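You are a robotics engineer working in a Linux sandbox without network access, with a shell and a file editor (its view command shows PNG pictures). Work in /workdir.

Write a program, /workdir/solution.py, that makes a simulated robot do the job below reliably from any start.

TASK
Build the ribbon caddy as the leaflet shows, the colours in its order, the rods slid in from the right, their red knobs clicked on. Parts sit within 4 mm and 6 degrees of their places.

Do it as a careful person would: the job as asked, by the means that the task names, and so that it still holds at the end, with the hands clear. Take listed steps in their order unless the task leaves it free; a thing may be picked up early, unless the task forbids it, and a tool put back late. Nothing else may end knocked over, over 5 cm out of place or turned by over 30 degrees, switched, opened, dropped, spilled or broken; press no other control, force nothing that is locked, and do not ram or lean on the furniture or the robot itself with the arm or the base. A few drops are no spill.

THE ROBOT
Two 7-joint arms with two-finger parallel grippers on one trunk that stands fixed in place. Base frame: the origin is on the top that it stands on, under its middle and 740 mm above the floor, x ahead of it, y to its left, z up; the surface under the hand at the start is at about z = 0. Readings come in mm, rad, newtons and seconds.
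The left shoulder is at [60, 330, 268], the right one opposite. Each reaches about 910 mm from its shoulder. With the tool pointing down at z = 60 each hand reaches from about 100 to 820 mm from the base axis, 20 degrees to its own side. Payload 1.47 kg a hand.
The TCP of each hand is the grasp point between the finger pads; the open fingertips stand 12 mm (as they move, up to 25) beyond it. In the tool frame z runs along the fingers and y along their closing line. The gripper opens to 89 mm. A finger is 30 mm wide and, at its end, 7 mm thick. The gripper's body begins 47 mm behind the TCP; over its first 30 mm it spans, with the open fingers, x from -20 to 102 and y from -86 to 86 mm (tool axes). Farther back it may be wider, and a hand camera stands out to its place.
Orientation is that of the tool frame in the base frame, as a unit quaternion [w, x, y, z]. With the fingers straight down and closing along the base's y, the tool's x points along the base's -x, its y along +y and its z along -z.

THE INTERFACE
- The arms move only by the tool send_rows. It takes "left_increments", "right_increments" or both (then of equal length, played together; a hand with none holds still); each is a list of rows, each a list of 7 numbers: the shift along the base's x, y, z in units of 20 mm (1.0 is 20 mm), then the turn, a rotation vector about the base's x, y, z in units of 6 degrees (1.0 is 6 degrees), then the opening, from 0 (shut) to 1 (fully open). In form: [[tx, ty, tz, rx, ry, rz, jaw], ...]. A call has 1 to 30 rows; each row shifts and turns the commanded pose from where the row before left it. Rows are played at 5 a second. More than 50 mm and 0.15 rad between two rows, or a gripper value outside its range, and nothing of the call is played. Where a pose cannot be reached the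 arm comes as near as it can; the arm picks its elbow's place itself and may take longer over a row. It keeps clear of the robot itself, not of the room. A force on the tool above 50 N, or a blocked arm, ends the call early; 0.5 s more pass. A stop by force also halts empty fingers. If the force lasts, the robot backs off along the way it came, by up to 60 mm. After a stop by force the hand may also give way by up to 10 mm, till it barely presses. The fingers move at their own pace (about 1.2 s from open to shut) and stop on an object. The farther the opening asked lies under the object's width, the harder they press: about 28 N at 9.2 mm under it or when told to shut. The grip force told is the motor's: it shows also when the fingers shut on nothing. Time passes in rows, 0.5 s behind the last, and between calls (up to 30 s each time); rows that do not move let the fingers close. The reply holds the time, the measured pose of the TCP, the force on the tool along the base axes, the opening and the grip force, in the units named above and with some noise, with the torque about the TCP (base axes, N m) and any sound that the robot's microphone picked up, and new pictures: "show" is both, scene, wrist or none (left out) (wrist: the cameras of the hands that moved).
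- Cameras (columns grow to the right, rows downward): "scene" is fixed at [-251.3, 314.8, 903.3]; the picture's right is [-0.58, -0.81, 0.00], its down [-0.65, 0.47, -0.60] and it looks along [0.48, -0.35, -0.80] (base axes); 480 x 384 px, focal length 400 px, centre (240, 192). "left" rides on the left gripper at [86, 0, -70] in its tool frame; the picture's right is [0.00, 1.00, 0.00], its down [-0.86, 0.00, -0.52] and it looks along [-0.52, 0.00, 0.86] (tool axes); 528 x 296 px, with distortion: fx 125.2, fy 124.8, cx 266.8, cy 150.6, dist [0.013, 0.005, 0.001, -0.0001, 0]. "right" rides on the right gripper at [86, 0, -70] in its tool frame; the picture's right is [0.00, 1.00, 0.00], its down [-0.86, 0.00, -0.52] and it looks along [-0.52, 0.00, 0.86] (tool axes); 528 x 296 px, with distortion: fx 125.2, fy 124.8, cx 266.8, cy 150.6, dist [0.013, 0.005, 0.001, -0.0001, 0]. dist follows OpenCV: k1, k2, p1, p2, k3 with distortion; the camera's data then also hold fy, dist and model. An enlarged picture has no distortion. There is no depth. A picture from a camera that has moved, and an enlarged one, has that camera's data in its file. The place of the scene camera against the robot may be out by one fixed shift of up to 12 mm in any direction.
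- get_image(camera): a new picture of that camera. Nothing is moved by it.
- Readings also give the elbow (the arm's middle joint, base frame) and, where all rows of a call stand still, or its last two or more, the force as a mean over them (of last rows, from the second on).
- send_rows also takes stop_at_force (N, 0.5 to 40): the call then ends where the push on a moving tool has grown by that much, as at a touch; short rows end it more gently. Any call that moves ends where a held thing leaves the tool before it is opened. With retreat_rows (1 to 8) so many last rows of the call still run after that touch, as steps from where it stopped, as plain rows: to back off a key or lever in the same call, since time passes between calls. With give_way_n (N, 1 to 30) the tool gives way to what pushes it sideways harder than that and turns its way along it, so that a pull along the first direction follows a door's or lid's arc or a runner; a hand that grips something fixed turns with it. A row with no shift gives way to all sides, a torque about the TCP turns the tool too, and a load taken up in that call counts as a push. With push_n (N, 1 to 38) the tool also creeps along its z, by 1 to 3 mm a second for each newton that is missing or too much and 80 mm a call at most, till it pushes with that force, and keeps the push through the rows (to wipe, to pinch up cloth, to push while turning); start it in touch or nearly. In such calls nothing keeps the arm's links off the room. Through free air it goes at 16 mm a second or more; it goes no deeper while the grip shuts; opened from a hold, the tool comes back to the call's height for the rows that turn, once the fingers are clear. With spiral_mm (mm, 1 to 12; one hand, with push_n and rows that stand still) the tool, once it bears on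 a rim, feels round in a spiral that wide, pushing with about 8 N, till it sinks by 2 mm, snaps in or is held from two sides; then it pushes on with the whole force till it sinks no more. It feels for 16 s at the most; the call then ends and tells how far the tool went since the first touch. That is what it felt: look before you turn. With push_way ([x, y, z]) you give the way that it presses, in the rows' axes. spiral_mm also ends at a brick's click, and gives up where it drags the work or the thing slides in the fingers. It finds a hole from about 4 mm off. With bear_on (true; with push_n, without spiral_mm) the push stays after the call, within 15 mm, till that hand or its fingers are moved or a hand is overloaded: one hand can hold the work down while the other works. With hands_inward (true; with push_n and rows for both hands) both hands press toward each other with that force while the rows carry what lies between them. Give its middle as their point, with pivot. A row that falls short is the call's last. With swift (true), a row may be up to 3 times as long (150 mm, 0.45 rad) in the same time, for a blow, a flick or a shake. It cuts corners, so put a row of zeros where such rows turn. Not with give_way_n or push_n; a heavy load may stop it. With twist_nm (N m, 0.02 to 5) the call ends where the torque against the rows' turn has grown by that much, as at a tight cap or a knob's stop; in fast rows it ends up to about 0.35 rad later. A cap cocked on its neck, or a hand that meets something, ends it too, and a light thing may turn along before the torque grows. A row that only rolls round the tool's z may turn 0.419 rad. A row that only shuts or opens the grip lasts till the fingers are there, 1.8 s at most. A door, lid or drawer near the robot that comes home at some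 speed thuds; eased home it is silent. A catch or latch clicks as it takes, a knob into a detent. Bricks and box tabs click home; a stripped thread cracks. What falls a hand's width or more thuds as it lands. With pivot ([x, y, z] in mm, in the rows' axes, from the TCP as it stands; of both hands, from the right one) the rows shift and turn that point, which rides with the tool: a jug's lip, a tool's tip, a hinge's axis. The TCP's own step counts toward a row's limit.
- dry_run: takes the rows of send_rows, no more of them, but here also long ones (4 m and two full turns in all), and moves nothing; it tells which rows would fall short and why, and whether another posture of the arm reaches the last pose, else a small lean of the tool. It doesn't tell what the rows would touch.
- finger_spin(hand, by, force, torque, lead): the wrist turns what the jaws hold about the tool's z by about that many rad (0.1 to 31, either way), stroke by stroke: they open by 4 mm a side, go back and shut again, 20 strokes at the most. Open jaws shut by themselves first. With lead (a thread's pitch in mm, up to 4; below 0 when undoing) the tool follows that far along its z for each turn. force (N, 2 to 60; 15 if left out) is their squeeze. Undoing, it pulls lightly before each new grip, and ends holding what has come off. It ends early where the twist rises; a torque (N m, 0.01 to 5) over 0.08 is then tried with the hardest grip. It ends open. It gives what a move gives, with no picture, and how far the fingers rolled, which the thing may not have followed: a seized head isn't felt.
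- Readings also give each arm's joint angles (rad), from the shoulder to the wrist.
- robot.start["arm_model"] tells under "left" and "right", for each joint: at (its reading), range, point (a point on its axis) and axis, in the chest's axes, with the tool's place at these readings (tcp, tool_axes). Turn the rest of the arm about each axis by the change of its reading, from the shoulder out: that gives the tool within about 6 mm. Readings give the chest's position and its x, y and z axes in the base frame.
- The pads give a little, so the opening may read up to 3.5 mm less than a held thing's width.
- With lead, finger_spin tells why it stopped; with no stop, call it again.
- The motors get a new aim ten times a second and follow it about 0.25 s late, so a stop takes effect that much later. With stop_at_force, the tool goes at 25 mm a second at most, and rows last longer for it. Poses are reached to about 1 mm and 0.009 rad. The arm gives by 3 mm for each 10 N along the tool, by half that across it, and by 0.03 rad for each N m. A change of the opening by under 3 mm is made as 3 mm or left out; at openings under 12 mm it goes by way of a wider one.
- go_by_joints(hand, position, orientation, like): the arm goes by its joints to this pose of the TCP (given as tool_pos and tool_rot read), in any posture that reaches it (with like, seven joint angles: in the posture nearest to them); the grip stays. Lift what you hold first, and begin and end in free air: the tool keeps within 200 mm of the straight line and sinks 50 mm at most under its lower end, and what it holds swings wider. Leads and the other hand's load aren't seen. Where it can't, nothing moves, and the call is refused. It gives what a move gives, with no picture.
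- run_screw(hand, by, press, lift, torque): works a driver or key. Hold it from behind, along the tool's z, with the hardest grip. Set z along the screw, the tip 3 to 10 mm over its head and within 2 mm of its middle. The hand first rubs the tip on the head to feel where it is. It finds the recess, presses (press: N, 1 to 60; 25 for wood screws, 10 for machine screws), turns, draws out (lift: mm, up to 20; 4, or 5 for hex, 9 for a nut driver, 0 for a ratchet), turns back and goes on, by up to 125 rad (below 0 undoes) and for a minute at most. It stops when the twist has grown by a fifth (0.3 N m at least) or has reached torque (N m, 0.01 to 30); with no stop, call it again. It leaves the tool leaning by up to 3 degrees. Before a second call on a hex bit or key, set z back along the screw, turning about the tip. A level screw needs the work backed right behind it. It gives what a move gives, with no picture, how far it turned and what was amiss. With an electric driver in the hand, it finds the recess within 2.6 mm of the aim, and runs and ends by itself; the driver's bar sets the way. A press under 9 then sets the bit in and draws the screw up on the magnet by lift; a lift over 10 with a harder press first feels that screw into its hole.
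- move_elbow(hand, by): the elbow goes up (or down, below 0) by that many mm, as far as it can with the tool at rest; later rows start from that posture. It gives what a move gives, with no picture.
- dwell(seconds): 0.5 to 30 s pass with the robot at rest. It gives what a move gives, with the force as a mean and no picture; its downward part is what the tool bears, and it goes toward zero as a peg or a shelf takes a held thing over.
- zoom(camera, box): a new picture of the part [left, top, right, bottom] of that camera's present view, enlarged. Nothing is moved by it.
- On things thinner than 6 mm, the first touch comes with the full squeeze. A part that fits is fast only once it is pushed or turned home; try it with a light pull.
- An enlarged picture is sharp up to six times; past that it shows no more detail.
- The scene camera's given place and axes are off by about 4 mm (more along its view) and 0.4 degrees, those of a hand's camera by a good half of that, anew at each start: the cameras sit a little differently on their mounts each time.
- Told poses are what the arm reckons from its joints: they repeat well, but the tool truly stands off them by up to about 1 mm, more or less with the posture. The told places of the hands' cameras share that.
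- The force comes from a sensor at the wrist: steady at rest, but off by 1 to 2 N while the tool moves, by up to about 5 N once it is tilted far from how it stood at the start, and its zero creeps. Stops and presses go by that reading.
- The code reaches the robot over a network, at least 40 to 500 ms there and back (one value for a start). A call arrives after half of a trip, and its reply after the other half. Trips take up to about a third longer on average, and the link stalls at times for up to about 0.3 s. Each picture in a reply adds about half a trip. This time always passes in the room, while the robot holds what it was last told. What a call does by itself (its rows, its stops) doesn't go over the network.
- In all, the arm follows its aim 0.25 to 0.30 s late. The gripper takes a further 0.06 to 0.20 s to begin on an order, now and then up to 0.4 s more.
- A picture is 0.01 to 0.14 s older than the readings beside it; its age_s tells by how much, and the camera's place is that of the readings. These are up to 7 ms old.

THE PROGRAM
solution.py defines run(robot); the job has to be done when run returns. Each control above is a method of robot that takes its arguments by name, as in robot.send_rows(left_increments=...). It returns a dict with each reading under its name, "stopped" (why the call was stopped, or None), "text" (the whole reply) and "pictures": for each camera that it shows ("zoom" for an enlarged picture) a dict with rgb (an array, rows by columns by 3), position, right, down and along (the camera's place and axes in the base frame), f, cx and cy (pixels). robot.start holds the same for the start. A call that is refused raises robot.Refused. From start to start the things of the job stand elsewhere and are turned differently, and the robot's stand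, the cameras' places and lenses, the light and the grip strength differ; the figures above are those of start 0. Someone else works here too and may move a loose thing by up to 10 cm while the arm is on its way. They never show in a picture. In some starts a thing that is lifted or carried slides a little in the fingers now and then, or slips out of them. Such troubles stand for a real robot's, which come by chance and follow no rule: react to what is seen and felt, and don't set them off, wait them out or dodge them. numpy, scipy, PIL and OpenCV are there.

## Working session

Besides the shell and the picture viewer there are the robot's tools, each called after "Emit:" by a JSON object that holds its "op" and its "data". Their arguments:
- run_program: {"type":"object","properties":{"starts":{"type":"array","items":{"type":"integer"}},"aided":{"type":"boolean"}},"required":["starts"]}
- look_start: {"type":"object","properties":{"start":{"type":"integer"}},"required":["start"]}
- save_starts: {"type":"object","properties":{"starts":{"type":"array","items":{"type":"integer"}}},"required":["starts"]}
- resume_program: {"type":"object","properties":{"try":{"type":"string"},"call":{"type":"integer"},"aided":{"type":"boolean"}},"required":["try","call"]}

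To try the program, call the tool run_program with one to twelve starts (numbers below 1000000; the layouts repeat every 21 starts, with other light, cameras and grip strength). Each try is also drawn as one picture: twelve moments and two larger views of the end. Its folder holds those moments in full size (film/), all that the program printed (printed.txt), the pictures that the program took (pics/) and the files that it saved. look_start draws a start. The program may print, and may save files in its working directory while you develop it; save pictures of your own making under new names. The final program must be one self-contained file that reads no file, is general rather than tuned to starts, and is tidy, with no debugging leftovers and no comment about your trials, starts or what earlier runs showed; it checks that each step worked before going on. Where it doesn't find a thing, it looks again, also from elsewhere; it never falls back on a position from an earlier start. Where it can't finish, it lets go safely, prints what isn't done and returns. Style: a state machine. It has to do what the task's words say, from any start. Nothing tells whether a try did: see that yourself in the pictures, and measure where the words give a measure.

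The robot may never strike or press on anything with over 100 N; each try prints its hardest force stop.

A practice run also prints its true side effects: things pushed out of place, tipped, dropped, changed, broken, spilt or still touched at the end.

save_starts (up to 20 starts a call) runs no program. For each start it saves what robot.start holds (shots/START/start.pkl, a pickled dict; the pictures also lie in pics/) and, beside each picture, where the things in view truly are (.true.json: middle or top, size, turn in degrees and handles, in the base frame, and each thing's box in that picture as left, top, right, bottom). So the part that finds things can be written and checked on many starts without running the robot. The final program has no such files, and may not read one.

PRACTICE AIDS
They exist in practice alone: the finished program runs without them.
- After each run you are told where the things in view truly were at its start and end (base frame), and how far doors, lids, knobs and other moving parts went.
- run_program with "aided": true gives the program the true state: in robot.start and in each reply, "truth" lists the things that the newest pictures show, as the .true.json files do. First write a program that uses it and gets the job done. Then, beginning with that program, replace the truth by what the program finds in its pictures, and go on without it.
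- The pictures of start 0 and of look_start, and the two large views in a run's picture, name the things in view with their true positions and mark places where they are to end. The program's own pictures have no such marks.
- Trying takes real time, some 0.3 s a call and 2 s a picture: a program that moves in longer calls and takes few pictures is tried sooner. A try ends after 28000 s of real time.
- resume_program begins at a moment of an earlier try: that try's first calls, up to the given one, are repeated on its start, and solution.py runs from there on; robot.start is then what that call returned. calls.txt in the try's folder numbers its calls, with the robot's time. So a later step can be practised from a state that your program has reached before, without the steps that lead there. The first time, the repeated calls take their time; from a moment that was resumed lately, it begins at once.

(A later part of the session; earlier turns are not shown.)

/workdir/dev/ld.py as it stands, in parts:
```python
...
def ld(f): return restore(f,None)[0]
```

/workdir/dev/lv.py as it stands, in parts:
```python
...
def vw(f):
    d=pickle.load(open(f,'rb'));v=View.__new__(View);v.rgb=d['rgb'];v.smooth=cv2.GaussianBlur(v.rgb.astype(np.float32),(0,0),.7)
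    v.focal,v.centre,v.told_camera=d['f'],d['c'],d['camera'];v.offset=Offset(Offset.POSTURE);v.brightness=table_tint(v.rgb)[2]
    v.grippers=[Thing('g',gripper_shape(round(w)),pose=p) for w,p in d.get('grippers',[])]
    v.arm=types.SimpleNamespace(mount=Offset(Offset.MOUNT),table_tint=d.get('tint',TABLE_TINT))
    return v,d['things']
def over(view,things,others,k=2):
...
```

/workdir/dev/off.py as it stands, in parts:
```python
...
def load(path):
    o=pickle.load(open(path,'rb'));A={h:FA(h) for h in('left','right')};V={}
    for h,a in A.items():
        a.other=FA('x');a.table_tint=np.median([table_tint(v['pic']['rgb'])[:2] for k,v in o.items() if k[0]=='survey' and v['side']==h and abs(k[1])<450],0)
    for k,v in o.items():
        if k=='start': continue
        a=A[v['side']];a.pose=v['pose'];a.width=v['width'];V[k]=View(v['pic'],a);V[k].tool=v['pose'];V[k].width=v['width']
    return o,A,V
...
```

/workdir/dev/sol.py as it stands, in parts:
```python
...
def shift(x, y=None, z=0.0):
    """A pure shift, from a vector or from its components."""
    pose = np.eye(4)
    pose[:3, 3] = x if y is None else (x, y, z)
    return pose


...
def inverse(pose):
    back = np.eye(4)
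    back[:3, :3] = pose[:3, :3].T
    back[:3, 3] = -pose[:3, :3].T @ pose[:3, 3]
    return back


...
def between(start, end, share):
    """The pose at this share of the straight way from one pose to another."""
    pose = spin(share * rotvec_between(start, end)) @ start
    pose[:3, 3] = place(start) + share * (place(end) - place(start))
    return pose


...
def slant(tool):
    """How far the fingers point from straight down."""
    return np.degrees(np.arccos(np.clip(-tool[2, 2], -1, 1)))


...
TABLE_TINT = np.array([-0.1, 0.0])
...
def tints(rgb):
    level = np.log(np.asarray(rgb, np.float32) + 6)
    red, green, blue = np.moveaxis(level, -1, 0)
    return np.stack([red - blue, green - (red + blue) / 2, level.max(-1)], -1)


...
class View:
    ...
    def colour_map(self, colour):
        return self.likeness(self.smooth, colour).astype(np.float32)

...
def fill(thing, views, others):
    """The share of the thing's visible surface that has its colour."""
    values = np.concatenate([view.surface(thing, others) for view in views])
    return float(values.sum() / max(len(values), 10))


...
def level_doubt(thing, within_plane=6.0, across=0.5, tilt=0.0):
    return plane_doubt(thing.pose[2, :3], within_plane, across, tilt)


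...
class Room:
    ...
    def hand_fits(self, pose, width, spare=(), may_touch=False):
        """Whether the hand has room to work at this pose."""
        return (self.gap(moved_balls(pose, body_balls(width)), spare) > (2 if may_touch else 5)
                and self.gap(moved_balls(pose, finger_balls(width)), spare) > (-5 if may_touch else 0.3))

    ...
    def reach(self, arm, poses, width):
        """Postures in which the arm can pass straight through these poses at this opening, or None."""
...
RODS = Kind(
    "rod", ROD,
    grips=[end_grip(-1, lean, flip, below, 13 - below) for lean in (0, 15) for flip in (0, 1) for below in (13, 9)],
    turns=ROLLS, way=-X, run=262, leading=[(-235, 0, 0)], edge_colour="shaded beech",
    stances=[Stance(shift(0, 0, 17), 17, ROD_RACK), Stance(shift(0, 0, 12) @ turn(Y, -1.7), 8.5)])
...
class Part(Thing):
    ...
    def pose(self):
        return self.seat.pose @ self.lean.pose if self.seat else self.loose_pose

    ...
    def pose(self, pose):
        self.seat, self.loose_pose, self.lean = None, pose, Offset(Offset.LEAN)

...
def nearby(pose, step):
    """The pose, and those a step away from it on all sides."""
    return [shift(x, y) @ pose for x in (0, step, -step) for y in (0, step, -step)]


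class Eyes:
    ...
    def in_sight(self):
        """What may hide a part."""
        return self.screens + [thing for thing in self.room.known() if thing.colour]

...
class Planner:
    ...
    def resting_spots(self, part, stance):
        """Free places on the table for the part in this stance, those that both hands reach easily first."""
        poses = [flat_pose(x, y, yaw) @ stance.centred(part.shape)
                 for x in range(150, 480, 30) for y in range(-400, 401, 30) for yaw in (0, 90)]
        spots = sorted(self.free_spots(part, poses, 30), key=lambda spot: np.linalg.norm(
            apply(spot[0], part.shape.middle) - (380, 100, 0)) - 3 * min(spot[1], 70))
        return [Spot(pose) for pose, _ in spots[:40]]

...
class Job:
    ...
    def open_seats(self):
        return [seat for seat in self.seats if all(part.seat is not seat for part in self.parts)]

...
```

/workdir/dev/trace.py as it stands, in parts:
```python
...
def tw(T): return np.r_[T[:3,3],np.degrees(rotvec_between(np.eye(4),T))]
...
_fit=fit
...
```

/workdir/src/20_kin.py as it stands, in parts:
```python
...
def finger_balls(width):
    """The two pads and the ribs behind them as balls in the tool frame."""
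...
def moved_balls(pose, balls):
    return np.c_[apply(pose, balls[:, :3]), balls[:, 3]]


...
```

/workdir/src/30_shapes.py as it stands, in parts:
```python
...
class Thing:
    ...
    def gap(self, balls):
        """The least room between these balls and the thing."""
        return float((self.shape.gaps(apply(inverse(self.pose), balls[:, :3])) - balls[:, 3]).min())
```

View /tmp/m.png

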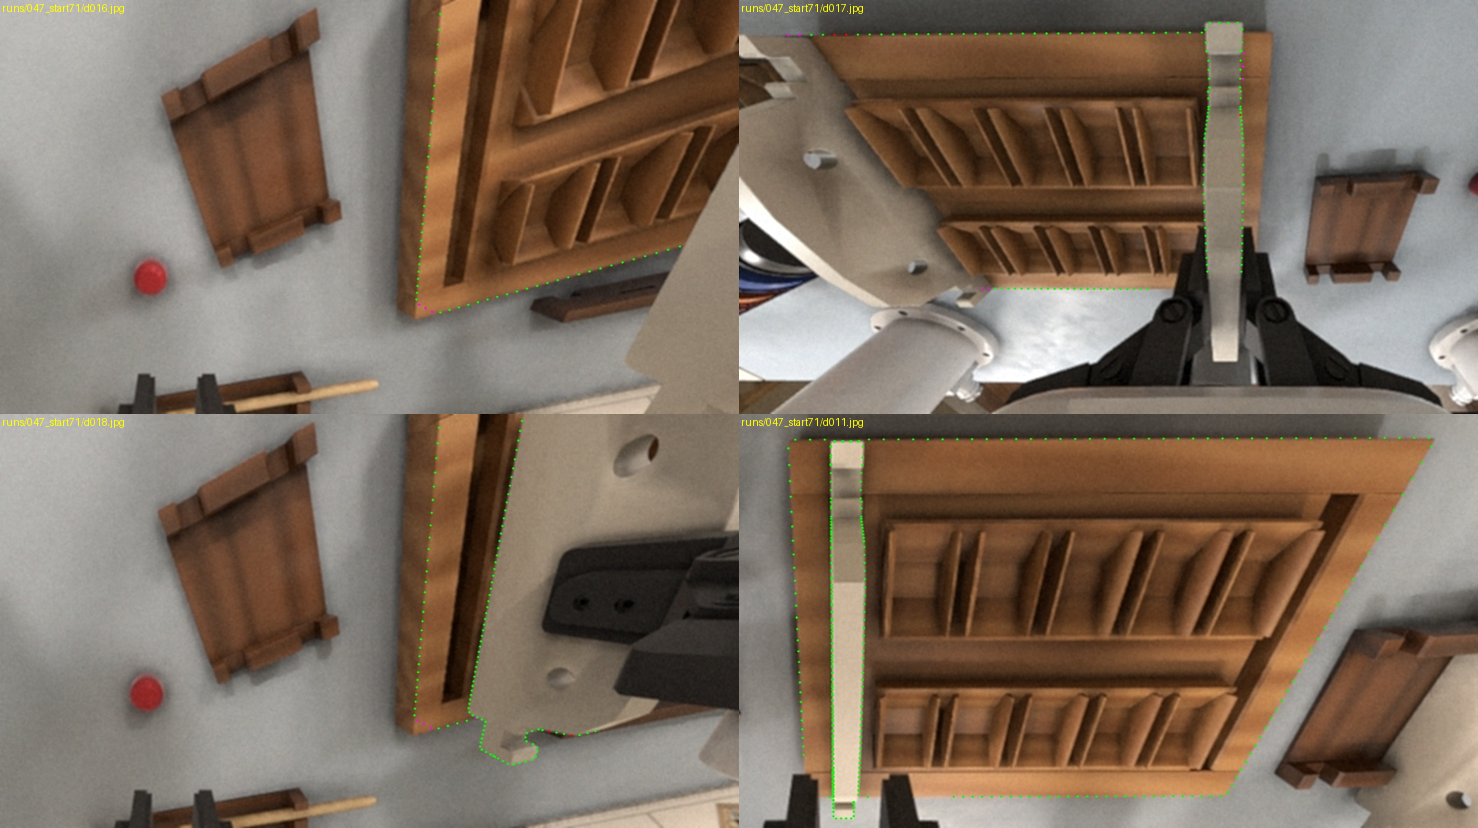

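```bash
cd /workdir && cat src/40_view.py; cat dev/lv.py dev/ld.py
```

```text
# ---------------------------------------------------------------------------
# Pictures: colours, outlines and the fitting of poses
# ---------------------------------------------------------------------------

# A colour is told by its tint (log red over blue, log green over the two), once the camera's cast is taken
# out, and by its log brightness over the table's.
TABLE_TINT = np.array([-0.1, 0.0])
# name: hue (the tint's direction), (least, most) strength of the tint, tolerance across it, (least, most) brightness
COLOURS = {
    "table": (180, (0.01, 0.22), 0.06, (-1.0, 0.8)),
    "cream": (6, (0.01, 0.25), 0.06, (-1.2, 1.0)),
    "beech": (7, (0.27, 0.62), 0.05, (-0.7, 1.0)),
    "shaded beech": (7, (0.25, 0.65), 0.06, (-1.8, 1.0)),
    "oak": (1, (0.38, 1.20), 0.10, (-1.6, 0.8)),
    "walnut": (-4, (0.15, 0.72), 0.07, (-2.2, -0.25)),
    "glossy walnut": (-4, (0.12, 1.00), 0.08, (-3.0, 0.0)),
    "label": (-29, (0.35, 1.70), 0.16, (-2.4, 0.6)),
    "red": (-29, (0.62, 1.90), 0.17, (-1.8, 0.8)),
    "rosy": (-25, (0.12, 1.90), 0.17, (-2.5, 0.9)),
    "orange": (2, (0.92, 2.10), 0.16, (-1.2, 0.9)),
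    "yellow": (19, (0.70, 2.30), 0.17, (-1.4, 0.9)),
    "green": (94, (0.28, 1.10), 0.22, (-1.8, 0.6)),
    "teal": (154, (0.40, 1.80), 0.20, (-1.8, 0.6)),
    "blue": (189, (0.42, 1.50), 0.16, (-2.0, 0.6)),
    "purple": (251, (0.28, 1.00), 0.18, (-2.0, 0.6)),
    "pink": (-41, (0.22, 0.78), 0.13, (-1.2, 0.9)),
    "white": (6, (0.01, 0.28), 0.08, (-0.9, 1.0)),
    "black": (-3, (-0.05, 0.36), 0.10, (-4.0, -0.72)),
}
BURN_OUT = ("white", "cream")  # in strong light these lose their tint


def tints(rgb):
    level = np.log(np.asarray(rgb, np.float32) + 6)
    red, green, blue = np.moveaxis(level, -1, 0)
    return np.stack([red - blue, green - (red + blue) / 2, level.max(-1)], -1)


def table_tint(rgb):
    """The tint and brightness of the table, which is the bluest of the pale things in a picture."""
    values = tints(cv2.blur(rgb, (3, 3))[::3, ::3]).reshape(-1, 3)
    pale = (np.abs(values[:, 0]) < 0.6) & (np.abs(values[:, 1]) < 0.15) & (values[:, 2] > np.log(60))
    values = values[pale] if pale.sum() > 50 else values
    least, most = np.percentile(values[:, 0], [8, 40])
    return np.median(values[(values[:, 0] >= least) & (values[:, 0] <= most)], axis=0)


def within(value, least, most, softness):
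    return np.clip(0.5 + np.minimum(value - least, most - value) / softness, 0, 1)


def sample(picture, pixels):
    """The picture's values at a two-dimensional array of pixels."""
    pixels = np.clip(pixels, -10, 2000).astype(np.float32)
    return cv2.remap(picture, pixels, None, cv2.INTER_LINEAR, borderMode=cv2.BORDER_REPLICATE)


def camera_pose(picture):
    pose = shift(picture["position"])
    axes = np.c_[picture["right"], picture["down"], picture["along"]]
    pose[:3, :3] = Rotation.from_matrix(axes).as_matrix()
    return pose


class Offset:
    """How a camera or a panel truly stands off its told pose, with the doubt about that along and about its axes."""

    MOUNT, POSTURE, LEAN = (1.5, 1.5, 2.0, 0.2, 0.2, 0.2), (1.0, 1.0, 1.0, 0.1, 0.1, 0.1), (0, 0, 0, 0, 1.0, 0)

    def __init__(self, spread):
        self.pose, self.doubt = np.eye(4), np.diag(np.square(spread))


class View:
    """An enlarged picture from a hand's camera, with the grippers as they stood."""

    def __init__(self, picture, arm, offset=None):
        self.arm, self.rgb = arm, np.ascontiguousarray(picture["rgb"])
        self.smooth = cv2.GaussianBlur(self.rgb.astype(np.float32), (0, 0), 0.7)
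        self.focal, self.centre = picture["f"], np.array([picture["cx"], picture["cy"]]) - 0.5
        self.told_camera = camera_pose(picture)
        self.offset = offset or Offset(Offset.POSTURE)
        self.brightness = table_tint(self.rgb)[2]
        self.grippers = [arm.gripper(), arm.other.gripper()]

    @property
    def camera(self):
        return self.told_camera @ self.arm.mount.pose @ self.offset.pose

    def project(self, points):
        """Pixels and depths of points; those behind the camera land far outside the picture."""
        local = apply(inverse(self.camera), points)
        depth = np.maximum(local[..., 2], 1e-3)
        return self.focal * local[..., :2] / depth[..., None] + self.centre, depth

    def rays(self, pixels):
        return np.c_[(pixels - self.centre) / self.focal, np.ones(len(pixels))] @ self.camera[:3, :3].T

    def shows(self, pixels, border=0):
        return ((pixels >= border) & (pixels <= np.array(self.rgb.shape[1::-1]) - 1 - border)).all(-1)

    def likeness(self, rgb, colour):
        """From 0 to 1: how well these values of the picture agree with the colour."""
        hue, (least, most), across, (darkest, brightest) = COLOURS[colour]
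        values = tints(rgb)
        seen = values[..., :2] - (self.arm.table_tint - TABLE_TINT)
        way = turn(Z, hue)[:2, 0]
        like = (within(seen @ way, least, most, 0.03 + 0.12 * most)
                * within(seen @ (-way[1], way[0]), -across, across, 0.6 * across)
                * within(values[..., 2] - self.brightness, darkest, brightest, 0.25))
        return np.maximum(like, within(rgb.min(-1), 240, np.inf, 10)) if colour in BURN_OUT else like

    def colour_map(self, colour):
        return self.likeness(self.smooth, colour).astype(np.float32)

    def unhidden(self, points, things, owner=None):
        """Which points no gripper and none of the things hides, leaving aside the one that they lie on."""
        free = np.ones(len(points), bool)
        for thing in (*self.grippers, *things):
            if thing is not owner:
                free &= thing.hit(place(self.camera), points) > 0.995
        return free

    def open_pixels(self, things):
        """1 where the picture shows the room and 0 where it shows a gripper or one of the things."""
        height, width = self.rgb.shape[:2]
        pixels = np.mgrid[2:height:4, 2:width:4][::-1].transpose(1, 2, 0)
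        free = self.unhidden(place(self.camera) + 1000 * self.rays(pixels.reshape(-1, 2)), things)
        return cv2.resize(free.reshape(pixels.shape[:2]).astype(np.float32), (width, height))

    def surface(self, thing, others):
        """How well the picture agrees with the thing's colour, at a spread of the spots where the thing should show."""
        eye, points = place(self.camera), apply(thing.pose, thing.shape.inner)
        points = eye + np.minimum(thing.hit(eye, points), 1)[:, None] * (points - eye)
        points = points[np.linalg.norm(apply(inverse(thing.pose), points)[:, 1:], axis=1) >= thing.shape.hub]
        pixels = self.project(points)[0]
        pixels = pixels[self.shows(pixels) & self.unhidden(points, others, thing)]
        return self.likeness(sample(self.smooth, pixels[None])[0], thing.colour) if len(pixels) else np.zeros(0)

    def outline(self, thing, others):
        """Points of the thing's outline that should show here, with their pixels, outward normals and mm a pixel."""
        shape, eye = thing.shape, place(self.camera)
        sight = unit(shape.points - apply(inverse(thing.pose), eye))
        facing = -np.array([(faces * sight).sum(1) for faces in (shape.first_faces, shape.second_faces)])
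        # A flat face seen at a glancing angle may mirror the table, so that either of its edges looks like the outline.
        glancing = (facing.max(0) < 0.33) & ((shape.first_faces * shape.second_faces).sum(1) < 0.1)
        rim = ((facing[0] > 0) != (facing[1] > 0)) & ~glancing
        outward = unit(np.cross(shape.tangents[rim], sight[rim]))
        outward *= np.sign((outward * (shape.first_faces + shape.second_faces)[rim]).sum(1))[:, None]
        points, outward = apply(thing.pose, shape.points[rim]), outward @ thing.pose[:3, :3].T
        pixels, depth = self.project(points)
        along = unit(self.project(points + shape.tangents[rim] @ thing.pose[:3, :3].T)[0] - pixels)
        normals = along[:, ::-1] * (1, -1)
        normals *= np.sign((normals * (self.project(points + outward)[0] - pixels)).sum(1))[:, None]
        keep = self.shows(pixels, 4) & np.isinf(thing.hit(eye, points + 0.3 * outward))
        keep &= np.isinf(thing.hit(eye, points + 1.5 * outward))
        for side in (-1.0, 1.0):
            keep[keep] = self.unhidden((points + side * outward)[keep], others, thing)
        return points[keep], pixels[keep], normals[keep], depth[keep] / self.focal

    def edges(self, pixels, normals, reach, colour):
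        """How far out along each normal the colour ends, within reach, in pixels; NaN where it does not."""
        span = int(min(reach.max(), 60)) + 5
        steps = np.arange(-span, span + 0.1, 0.5)
        lines = pixels[:, None] + steps[None, :, None] * normals[:, None]
        along = (normals[:, ::-1] * (1, -1))[:, None]
        profile = np.mean([sample(self.smooth, lines + k * along) for k in (-1.5, 0, 1.5)], axis=0)
        like = ndimage.uniform_filter1d(self.likeness(profile, colour), 3, axis=1)
        slope = np.linalg.norm(ndimage.gaussian_filter1d(profile, 1.5, axis=1, order=1), axis=2)
        before, after = np.roll(slope, 1, 1), np.roll(slope, -1, 1)
        score = np.roll(like, 5, 1) * (1.25 - np.roll(like, -5, 1)) * np.sqrt(np.maximum(slope - 0.5, 0))
        score *= (slope >= before) & (slope > after) & (np.abs(steps) <= np.minimum(reach, span - 4)[:, None])
        best = (np.arange(len(pixels)), (score * (1 - 0.5 * (steps / reach[:, None]) ** 2)).argmax(1))
        fine = 0.25 * (after - before)[best] / np.maximum((2 * slope - before - after)[best], 1e-6)
        return np.where(score[best] > 0.25, steps[best[1]] + fine, np.nan)


class Match:
    """A thing's outline in one view, each point paired with the plane of sight through the edge found for it."""

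    def __init__(self, view, thing, others, reach):
        self.view, self.thing, self.body = view, thing, thing.carrier or thing
        points, pixels, normals, scale = view.outline(thing, others)
        out = view.edges(pixels, normals, np.maximum(reach / scale, 2.0), thing.edge_colour) if len(points) else scale
        found = np.isfinite(out)
        pixels = pixels + np.nan_to_num(out)[:, None] * normals
        self.expected = unit(np.cross(view.rays(pixels), view.rays(pixels + normals[:, ::-1] * (1, -1))))
        self.points = apply(inverse(thing.pose), points[found])
        self.planes = self.expected[found] @ view.camera[:3, :3]
        self.noise = 0.1 + 0.5 * scale[found]

    def misses(self):
        """The points and the planes' normals in the base frame, and how far each point is off its plane."""
        points, planes = apply(self.thing.pose, self.points), self.planes @ self.view.camera[:3, :3].T
        return points, planes, ((points - place(self.view.camera)) * planes).sum(1)

    def borne_out(self):
        """The normals of the planes on which their points now lie."""
        _, planes, miss = self.misses()
        return planes[np.abs(miss) < 0.4 + 2 * self.noise]

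    def closeness(self):
        """From 0 to 1: how exactly the outline lies on edges."""
        return np.maximum(1 - np.abs(self.misses()[2]), 0).sum() / max(len(self.expected), 20)


def outline_share(matches):
    """The share of an outline that lies on edges.

    The worst direction counts by half, since the sides of a long thing still fit when it has moved along them.
    """
    found = np.vstack([match.borne_out() for match in matches])
    expected = np.vstack([match.expected for match in matches])
    share = len(found) / max(len(expected), 20)
    ways = np.transpose([apply(turn(Z, angle), X) for angle in range(0, 180, 10)])
    by_way = (np.square(found @ ways).sum(0) + 3 * share) / (np.square(expected @ ways).sum(0) + 3)
    return (share + by_way.min()) / 2


SWELL = 0.25


def twist_pose(twist):
    return shift(twist[:3]) @ spin(np.radians(twist[3:]))


def twist_slopes(frame, points, planes):
    """How the misses grow with shifts along and turns about the axes of a frame."""
    axes = frame[:3, :3]
    return np.c_[planes @ axes, np.radians(np.cross(points - place(frame), planes) @ axes)]


def fit(doubts, views, others=(), reach=6.0, offsets=()):
    """Move things till their outlines lie on the edges in the views.

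    doubts holds for each thing the covariance of its pose, along and about its own axes through its middle. The
    given offsets of cameras are corrected as well. Gives for each thing the share of its outline that was found
    where it now stands.
    """
    riders = [other for other in others if other.carrier in doubts]
    offsets = [*offsets, *(rider.lean for rider in riders)]
    unknowns = [*doubts, *offsets]
    columns = {one: slice(6 * k, 6 * k + 6) for k, one in enumerate(unknowns)}
    total = np.zeros(6 * len(unknowns))
    doubt = block_diag(*doubts.values(), *(offset.doubt for offset in offsets))
    stiffness = np.linalg.inv(doubt + 1e-8 * np.eye(len(total)))
    reaches = [reach] + [reach * 0.55 ** k for k in range(8) if reach * 0.55 ** k > 1.5] + [1.5]
    for width in reaches:
        matches = [Match(view, piece, others, width) for view in views for piece in (*doubts, *riders)]
        for softness in (0.5 * width, 0.25 * width, 0.1 * width, 0.0):
            normal, pull = stiffness.copy(), stiffness @ total
            for match in matches:
                points, planes, miss = match.misses()
                slopes = np.zeros((len(miss), len(total)))
                frame = match.body.pose @ shift(match.body.shape.middle)
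                slopes[:, columns[match.body]] = twist_slopes(frame, points, planes)
                if match.thing in riders:
                    slopes[:, columns[match.thing.lean]] = twist_slopes(match.thing.pose, points, planes)
                for offset in (match.view.offset, match.view.arm.mount):
                    if offset in columns:
                        slopes[:, columns[offset]] = -twist_slopes(match.view.camera, points, planes)
                weight = 1 / (1 + (miss / (match.noise + softness)) ** 2) / (2 * match.noise) ** 2
                # Blur may swell or shrink a whole outline a little, which must not pass for a change of distance.
                swell, firmness = weight @ slopes, weight.sum() + 1 / SWELL ** 2
                normal += slopes.T @ (weight[:, None] * slopes) - np.outer(swell, swell) / firmness
                pull += slopes.T @ (weight * miss) - swell * (weight @ miss) / firmness
            step = -np.linalg.solve(normal, pull)
            total += step
            for thing in doubts:
                middle = thing.shape.middle
                thing.pose = thing.pose @ shift(middle) @ twist_pose(step[columns[thing]]) @ shift(-middle)
            for offset in offsets:
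                offset.pose = offset.pose @ twist_pose(step[columns[offset]])
    return {thing: outline_share([match for match in matches if match.body is thing]) for thing in doubts}


def fill(thing, views, others):
    """The share of the thing's visible surface that has its colour."""
    values = np.concatenate([view.surface(thing, others) for view in views])
    return float(values.sum() / max(len(values), 10))


def best_fit(thing, doubt, guesses, views, others, reach):
    """Fit the thing from one guess after another till one agrees well; gives the best one's share and fill."""
    found = []
    for guess in guesses:
        thing.pose = guess
        share, filled = fit({thing: doubt}, views, others, reach)[thing], fill(thing, views, others)
        found.append((share * filled + 0.05 * (not found), share, filled, thing.pose))
        if share > 0.8 and filled > 0.6:
            break
    _, share, filled, thing.pose = max(found, key=lambda entry: entry[0])
    return share, filled


exec(open('/workdir/dev/ld.py').read())
import types
def vw(f):
    d=pickle.load(open(f,'rb'));v=View.__new__(View);v.rgb=d['rgb'];v.smooth=cv2.GaussianBlur(v.rgb.astype(np.float32),(0,0),.7)
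    v.focal,v.centre,v.told_camera=d['f'],d['c'],d['camera'];v.offset=Offset(Offset.POSTURE);v.brightness=table_tint(v.rgb)[2]
    v.grippers=[Thing('g',gripper_shape(round(w)),pose=p) for w,p in d.get('grippers',[])]
    v.arm=types.SimpleNamespace(mount=Offset(Offset.MOUNT),table_tint=d.get('tint',TABLE_TINT))
    return v,d['things']
def over(view,things,others,k=2):
    im=cv2.resize(view.rgb[...,::-1],None,fx=k,fy=k,interpolation=cv2.INTER_CUBIC)
    for t in things:
        P,px,n,sc=view.outline(t,[o for o in others if o is not t])
        if not len(P): continue
        out=view.edges(px,n,np.maximum(2/sc,2),t.edge_colour)
        for p,o,s in zip(px,out,sc):
            c=(255,0,255) if np.isnan(o) else (0,255,0) if abs(o*s)<0.3+0.5*s else (0,0,255)
            cv2.circle(im,tuple(np.round(((p+.5)*k-.5)*16).astype(int)),18,c,-1,cv2.LINE_AA,4)
    return im
import sys,os,runpy,pickle,glob
os.makedirs('/tmp/ld',exist_ok=True);_c=os.getcwd();os.chdir('/tmp/ld')
exec(open('/workdir/dev/sol.py').read());exec(open('/workdir/dev/trace.py').read());os.chdir(_c);LOG=sys.stdout
def ld(f): return restore(f,None)[0]
```

```bash
cd /workdir && cat > /tmp/a1.py <<'E'
exec(open('/workdir/dev/lv.py').read())
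job=ld('runs/047_start71/s0138_ALIGN.pkl');b=job.base;p0=b.pose.copy()
v,th=vw('runs/047_start71/d016.pkl')
oth=job.eyes.in_sight()
ims=[over(v,[b],oth)]
for g in nearby(p0,14):
    b.pose=g
    s=_fit({b:level_doubt(b,7)},[v],oth,7)[b]
    print(tw(inverse(p0)@g),round(s,2),round(fill(b,[v],oth),2),tw(inverse(p0)@b.pose))
    if len(ims)==1: ims.append(over(v,[b],oth))
ims.append(cv2.cvtColor(cv2.resize((v.colour_map('oak')*255).astype(np.uint8),None,fx=2,fy=2),cv2.COLOR_GRAY2BGR))
cv2.imwrite('/tmp/m.png',np.vstack(ims))
print(v.brightness, v.arm.table_tint)
for x in range(278,305,2): print(x,v.rgb[150,x],tints(v.smooth[150,x])-np.r_[v.arm.table_tint-TABLE_TINT,v.brightness])
E
python3 /tmp/a1.py; cat src/30_shapes.py | sed -n 1,110p
```

```text
[0. 0. 0. 0. 0. 0.] 0.75 0.97 [-0.23 -0.57  0.01  0.   -0.   -0.14]
[-14.     0.01  -0.     0.     0.     0.  ] 0.9 0.98 [-14.91  -0.49  -0.     0.    -0.    -0.12]
[14.   -0.01  0.    0.    0.    0.  ] 0.23 0.95 [13.99 -0.49  0.    0.   -0.   -0.27]
[ 0.01 14.   -0.02  0.    0.    0.  ] 0.75 0.97 [-0.21 -0.48 -0.05  0.   -0.   -0.14]
[-13.99  14.01  -0.02   0.     0.     0.  ] 0.33 0.98 [-14.9   12.43  -0.02   0.    -0.    -0.07]
[14.01 13.99 -0.02  0.    0.    0.  ] 0.0 0.91 [14.01 13.99 -0.02  0.    0.    0.  ]
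[ -0.01 -14.     0.02   0.     0.     0.  ] 0.6 0.96 [ -0.02 -22.82   0.     0.    -0.    -0.05]
[-14.01 -13.99   0.02   0.     0.     0.  ] 0.81 0.95 [-14.92 -18.69   0.01   0.    -0.    -0.13]
[ 13.99 -14.01   0.02   0.     0.     0.  ] 0.25 0.93 [ 16.11 -21.36   0.    -0.     0.     3.07]
5.123964 [0.04 0.01]
278 [108 104 100] [-0.08 -0.01 -0.4 ]
280 [102  96  94] [-0.07 -0.02 -0.45]
282 [83 80 78] [-0.08 -0.01 -0.62]
284 [70 66 63] [-0.02 -0.01 -0.77]
286 [75 58 46] [ 0.28 -0.03 -0.69]
288 [99 69 49] [ 0.51 -0.01 -0.5 ]
290 [98 67 42] [ 0.62  0.02 -0.47]
292 [106  72  46] [ 0.62  0.02 -0.42]
294 [106  76  50] [ 0.58  0.03 -0.4 ]
296 [111  77  50] [ 0.6   0.03 -0.39]
298 [103  71  45] [ 0.63  0.03 -0.43]
300 [101  66  39] [ 0.73  0.03 -0.45]
302 [126  80  47] [ 0.76  0.03 -0.24]
304 [167 110  67] [0.72 0.03 0.02]
# ---------------------------------------------------------------------------
# Shapes: unions of convex solids
# ---------------------------------------------------------------------------

def block(xs, ys, zs):
    return np.array(list(itertools.product(xs, ys, zs)), float)


def plate(outline, half):
    """A convex outline of (y, z) points, given thickness along x."""
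    return np.array([(x, y, z) for y, z in outline for x in (-half, half)], float)


def lathe(profile, sides=32):
    """A convex profile of (x, radius) points, turned about x."""
    angles = np.linspace(0, 2 * np.pi, sides, endpoint=False)
    return np.array([(x, radius * np.cos(a), radius * np.sin(a)) for x, radius in profile for a in angles])


class Shape:
    """Convex solids, with points along their edges for fitting and boxes for keeping clear."""

    def __init__(self, solids, spacing=4.0, hub=0.0, most=100):
        """Within the radius hub about the x axis, the surface does not have the colour of the rest. No edge gets
        more points than most, so that the ends of a long thing count as well as its sides."""
        self.hub = hub
        self.corners = np.vstack(solids)
        self.low, self.high = self.corners.min(0), self.corners.max(0)
        self.middle = (self.low + self.high) / 2
        self.radius = np.linalg.norm(self.corners - self.middle, axis=1).max()
        self.boxes = np.array([(solid.min(0), solid.max(0)) for solid in solids])
        self.planes, edges = [], []
        for solid in solids:
            hull = ConvexHull(solid)
            self.planes.append(np.unique(hull.equations.round(6), axis=0))
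            edges += self._edge_points(hull, spacing, most)
        self.points, self.tangents, self.first_faces, self.second_faces = np.array(edges).transpose(1, 0, 2)
        spread = self.points[np.unique((self.points / 12).round(), axis=0, return_index=True)[1]]
        scatter = np.random.default_rng(0).uniform(self.low, self.high, (2000, 3))
        self.inner = scatter[self.holds(scatter)][:250]
        self.balls = np.c_[spread, np.full(len(spread), 3.0)]

    @staticmethod
    def _edge_points(hull, spacing, most):
        edges = []
        for face, neighbours in enumerate(hull.neighbors):
            for corner, neighbour in enumerate(neighbours):
                normals = hull.equations[[face, neighbour], :3]
                if face < neighbour and normals[0] @ normals[1] < 0.99999:
                    start, end = hull.points[np.delete(hull.simplices[face], corner)]
                    count = np.clip(round(np.linalg.norm(end - start) / spacing), 1, most)
                    edges += [(start + (end - start) * (k + 0.5) / count, unit(end - start), *normals)
                              for k in range(count)]
        return edges

    def hit(self, eye, points):
        """At what share of the way from the eye to each point the line of sight enters the shape, or infinity."""
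        rays = points - eye
        share = np.full(len(points), np.inf)
        near = np.linalg.norm(np.cross(unit(rays), self.middle - eye), axis=1) < self.radius
        for planes in self.planes if near.any() else ():
            slope = rays[near] @ planes[:, :3].T + 1e-12
            cross = -(planes[:, :3] @ eye + planes[:, 3]) / slope
            enter, leave = np.where(slope < 0, cross, 0).max(1), np.where(slope > 0, cross, np.inf).min(1)
            share[near] = np.minimum(share[near], np.where(enter < leave, enter, np.inf))
        return share

    def holds(self, points):
        """Which points lie inside the shape."""
        return np.any([(points @ planes[:, :3].T + planes[:, 3] <= 0).all(-1) for planes in self.planes], axis=0)

    def gaps(self, points):
        """How far each point is at least from the nearest solid, below zero inside one."""
        beyond = np.maximum(self.boxes[:, 0] - points[:, None], points[:, None] - self.boxes[:, 1])
        from_boxes = np.linalg.norm(np.maximum(beyond, 0), axis=2) + np.minimum(beyond.max(2), 0)
        from_faces = np.transpose([(points @ planes[:, :3].T + planes[:, 3]).max(1) for planes in self.planes])
        return np.maximum(from_boxes, from_faces).min(1)


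@functools.cache
def gripper_shape(width):
    """What the gripper hides from a camera, a little enlarged, in the tool frame."""
    tip, inner = fingertip(width), width / 2 - 1.5
    solids = [np.vstack([block((-24, 33), (-54, 54), (-46,)), block((-45, 45), (-54, 54), (-290,))])]
    for side in (-1, 1):
        solids += [block((-18, 18), (side * inner, side * (inner + 10)), (tip + 1.5, tip - 42)),
                   block((-13, 13), (side * inner, side * (inner + 17)), (tip - 7, tip - 42)),
                   np.vstack([block((-18, 18), (side * inner, side * (inner + 20)), (tip - 39,)),
                              block((-18, 18), (side * 5, side * (58 + 0.37 * width)), (tip - 70,))])]
    return Shape(solids + [block((74, 114), (-18, 18), (-105, -82))], 500)


def panel_solids():
    arch = ((68.2, 31), (62, 54), (50, 64), (18, 68))
    tab = ((72, 0), (74, 2), (74.4, 30.2), (73, 31.7))
    ear = ((85.6, 20), (85.6, 30.2), (87, 31.7), (94, 31.7), (94, 20))
    solids = [plate([(side * y, z) for y, z in half for side in (-1, 1)], 6) for half in (arch, tab)]
    for side in (-1, 1):
        solids += [block((-6, 6), (side * 70, side * 94), (12.3, 24)), plate([(side * y, z) for y, z in ear], 6)]
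    return solids


# Each part is drawn as it sits in the caddy: x to the right, y to the back, z up.
ROW = 39.0
BASE = Shape([block((-133, 133), (-95, 95), (4, 24))]
             + [block((-93, 93), (row - half, row + half), (23, top))
                for row in (-ROW, ROW) for half, top in ((27, 34), (21, 40))], 6)
PANEL = Shape(panel_solids(), 3)
REEL = Shape([lathe([(-11, 27), (-9, 27)], 48), lathe([(-10, 25), (10, 25)], 48), lathe([(9, 27), (11, 27)], 48)],
             hub=18)
```

View /tmp/m.png

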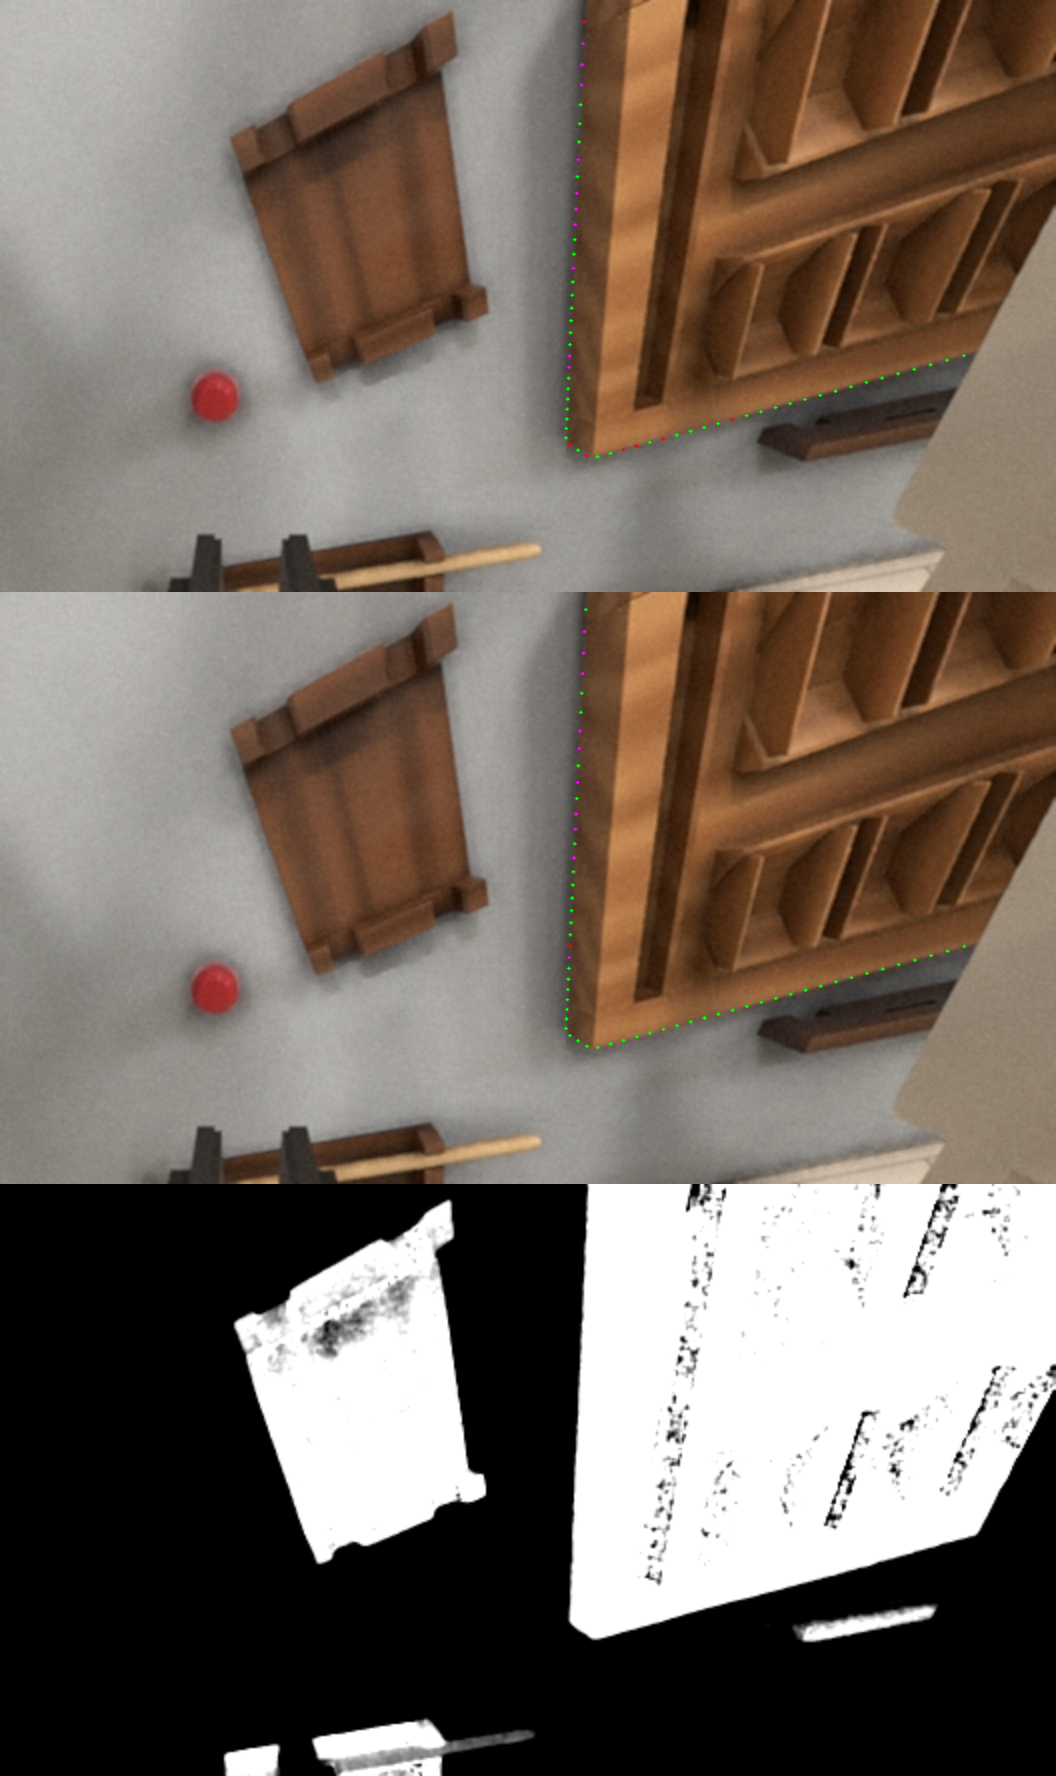

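```bash
cd /workdir && sed -n 110,160p src/30_shapes.py; sed -n 1,60p src/20_kin.py; cat > /tmp/a2.py <<'E'
exec(open('/workdir/dev/lv.py').read())
j0=ld('runs/047_start66/s0567_ALIGN.pkl');job=ld('runs/047_start66/s0578_RECOVER.pkl')
a=job.room.right;r=a.load
print(tw(j0.room.right.load.in_hand),tw(r.in_hand),tw(inverse(j0.room.right.load.in_hand)@r.in_hand))
seat=job.open_seats()[0];room=job.room
for k,one in enumerate(RODS.turns):
    tool=seat.pose@one@inverse(r.in_hand)
    if slant(tool)<66:
        entry = shift(-seat.run * seat.way) @ tool
        poses=[shift(0,0,75)@entry]+[between(entry, tool, share) for share in np.linspace(0, 1, 5)]
        print(k,round(slant(tool)),[room.hand_fits(p,29,[r]) for p in poses],[round(room.gap(moved_balls(p,finger_balls(29)),[r]),1) for p in poses],[room.reach(a,[p],29) is not None for p in poses],room.reach(a,poses,29) is not None)
sp=job.planner.resting_spots(r,RODS.stances[1]);print(len(sp))
E
python3 /tmp/a2.py
```

```text
             hub=18)
ROD = Shape([lathe([(-245, 3), (-238, 5), (1, 5)], 24), lathe([(0, 12), (15, 12), (20, 9)], 24)], 3, most=24)
KNOB = Shape([lathe([(0, 11), (-1, 12), (-16.5, 12), (-22, 8)])], 2)
BAR = Shape([block((-128, 128), (-5, 5), (8, 24))]
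            + [block(xs, (-5, 5), (0, 9)) for xs in ((-128, -115.7), (-102.3, 102.3), (115.7, 128))], 1.5, most=20)

# What else stands on the table. A holder is drawn about the part that lies in it.
TRAY = Shape([block((-22, 22), (-27, 27), (-31, -17.5)), block((-22, 22), (-21, 21), (-31, -11.5))], 50)
PANEL_RACK = Shape([block((-24, 24), (-54, 54), (-6, 12))], 50)
ROD_RACK = Shape([block((-196, -26), (-28, 28), (-17, 6))], 50)
LEAFLET = Shape([np.vstack([block((-5, 230), (-230, 230), (0,)), block((155, 230), (-230, 230), (280,))])], 500)
COLUMN = Shape([lathe([(0, 66), (16, 66)], 16), lathe([(0, 54), (320, 54)], 16)], 500)
POST = Shape([lathe([(0, 56), (125, 60)], 16)], 500)
BEYOND_TABLE = Shape([block((-300, 900), (-400, 400), (0, 300))], 500)
WALL = Shape([block((0, 300), (-1200, 1200), (0, 1200))], 5000)


class Thing:
    """Something of known shape and colour, with the pose where it is believed to be."""

    carrier = None  # what it is so closely fitted into that its outline tells where that is

    def __init__(self, name, shape, colour=None, pose=None):
        self.name, self.shape, self.pose = name, shape, pose
        self.colour = self.edge_colour = colour

    def corners(self):
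        return apply(self.pose, block(*zip(self.shape.low, self.shape.high)))

    def middle(self):
        return apply(self.pose, self.shape.middle)

    def lowest(self):
        return apply(self.pose, self.shape.corners)[:, 2].min()

    def hit(self, eye, points):
        back = inverse(self.pose)
        return self.shape.hit(apply(back, eye), apply(back, points))

    def holds(self, points):
        return self.shape.holds(apply(inverse(self.pose), points))

    def overlaps(self, others, share=0.15):
        inner = apply(self.pose, self.shape.inner)
        return any(other.holds(inner).mean() > share for other in others)

    def gap(self, balls):
        """The least room between these balls and the thing."""
        return float((self.shape.gaps(apply(inverse(self.pose), balls[:, :3])) - balls[:, 3]).min())


# ---------------------------------------------------------------------------
# The shape and the kinematics of an arm
# ---------------------------------------------------------------------------

FULL_OPENING = 88.9
CAMERA_BALL = np.array([(94.0, 0, -85, 25)])


def fingertip(width):
    """How far the fingertips stand beyond the TCP at this opening."""
    return float(np.interp(width, [0, 15, 29, 45, 59, 75, 89], [24.2, 24.8, 24.6, 23.3, 21.0, 17.0, 11.7]))


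def ball_row(start, end, radius, count):
    """Balls (x, y, z, radius) evenly along a line."""
    return np.c_[np.linspace(start, end, count), np.full(count, float(radius))]


@functools.cache
def finger_balls(width):
    """The two pads and the ribs behind them as balls in the tool frame."""
    tip, rows = fingertip(width), []
    for side in (-1, 1):
        pad, rib = side * (width / 2 + 3.3), side * (width / 2 + 6.5)
        rows += [ball_row((x, pad, tip - 3.3), (x, pad, tip - 38), 3.3, 6) for x in (-12, -4, 4, 12)]
        rows += [ball_row((x, rib, tip - 14), (x, rib, tip - 44), 6.5, 5) for x in (-3, 3)]
    return np.vstack(rows)


@functools.cache
def body_balls(width):
    """The rest of the gripper, with its camera, as balls in the tool frame."""
    tip = fingertip(width)
    rows = [ball_row((3, -30, -71), (3, 30, -71), 27, 3), ball_row((0, -18, -108), (0, 18, -108), 36, 2),
            ball_row((0, 0, -150), (0, 0, -258), 44, 4), CAMERA_BALL, [(60, 0, -110, 14), (-42, 0, -102, 27)]]
    rows += [ball_row((0, side * (width / 2 + 15.5), tip - 50), (0, side * (44 + 0.37 * width), tip - 72), 11, 3)
             for side in (-1, 1)]
    return np.vstack(rows)


@functools.cache
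def hand_balls(width):
    """The whole gripper, with one ball for each finger."""
    tip = fingertip(width)
    return np.vstack([body_balls(width), [(0, side * (width / 2 + 4), tip - 18, 22) for side in (-1, 1)]])


def moved_balls(pose, balls):
    return np.c_[apply(pose, balls[:, :3]), balls[:, 3]]


def ball_gap(first, second):
    """The least room between two sets of balls."""
    apart = np.linalg.norm(first[:, None, :3] - second[None, :, :3], axis=2)
    return float((apart - first[:, None, 3] - second[None, :, 3]).min())


# The right arm's links with all joints at zero, from its shoulder: {joints before it: balls}. The left is its mirror.
LINK_BALLS = {
    0: np.vstack([ball_row((0, 0, -240), (0, 0, 0), 50, 8), [(0, 0, -285, 70), (-70, 0, -235, 28)]]),
[-19.24   0.02  11.62 179.91   0.27  -0.11] [-14.91   1.96   7.48 179.88   2.22  -1.34] [ 4.34 -1.93  4.13 -0.01 -0.78 -1.24]
0 1 [True, np.True_, True, True, True, False] [94.6, np.float64(35.6), 13.5, 17.9, 17.4, -1.0] [True, True, False, True, True, True] False
1 15 [True, np.True_, True, True, True, False] [95.0, np.float64(32.2), 19.3, 14.6, 14.0, -1.0] [True, True, True, True, True, False] False
2 30 [True, np.True_, True, True, True, False] [91.6, np.float64(29.9), 23.0, 12.6, 11.8, -0.9] [False, False, False, True, True, True] False
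3 45 [True, np.True_, True, True, True, False] [89.6, np.float64(28.9), 18.2, 12.3, 11.0, -0.9] [False, False, False, True, False, False] False
4 60 [True, np.True_, True, True, True, False] [89.1, np.float64(28.7), 14.1, 13.4, 10.6, -0.9] [False, False, False, True, False, False] False
20 60 [True, np.True_, True, True, True, False] [86.5, np.float64(24.7), 6.3, 9.0, 6.9, -1.0] [True, True, True, True, True, True] True
21 45 [True, np.True_, True, True, True, False] [85.8, np.float64(25.4), 5.6, 10.2, 9.4, -1.0] [True, True, True, True, True, True] True
22 30 [True, np.True_, True, True, True, False] [87.1, np.float64(27.4), 8.1, 12.8, 14.7, -1.0] [True, True, True, True, True, True] True
23 15 [True, np.True_, True, True, True, False] [90.2, np.float64(30.9), 8.7, 17.2, 20.9, -1.0] [True, True, True, True, True, True] True
40
```

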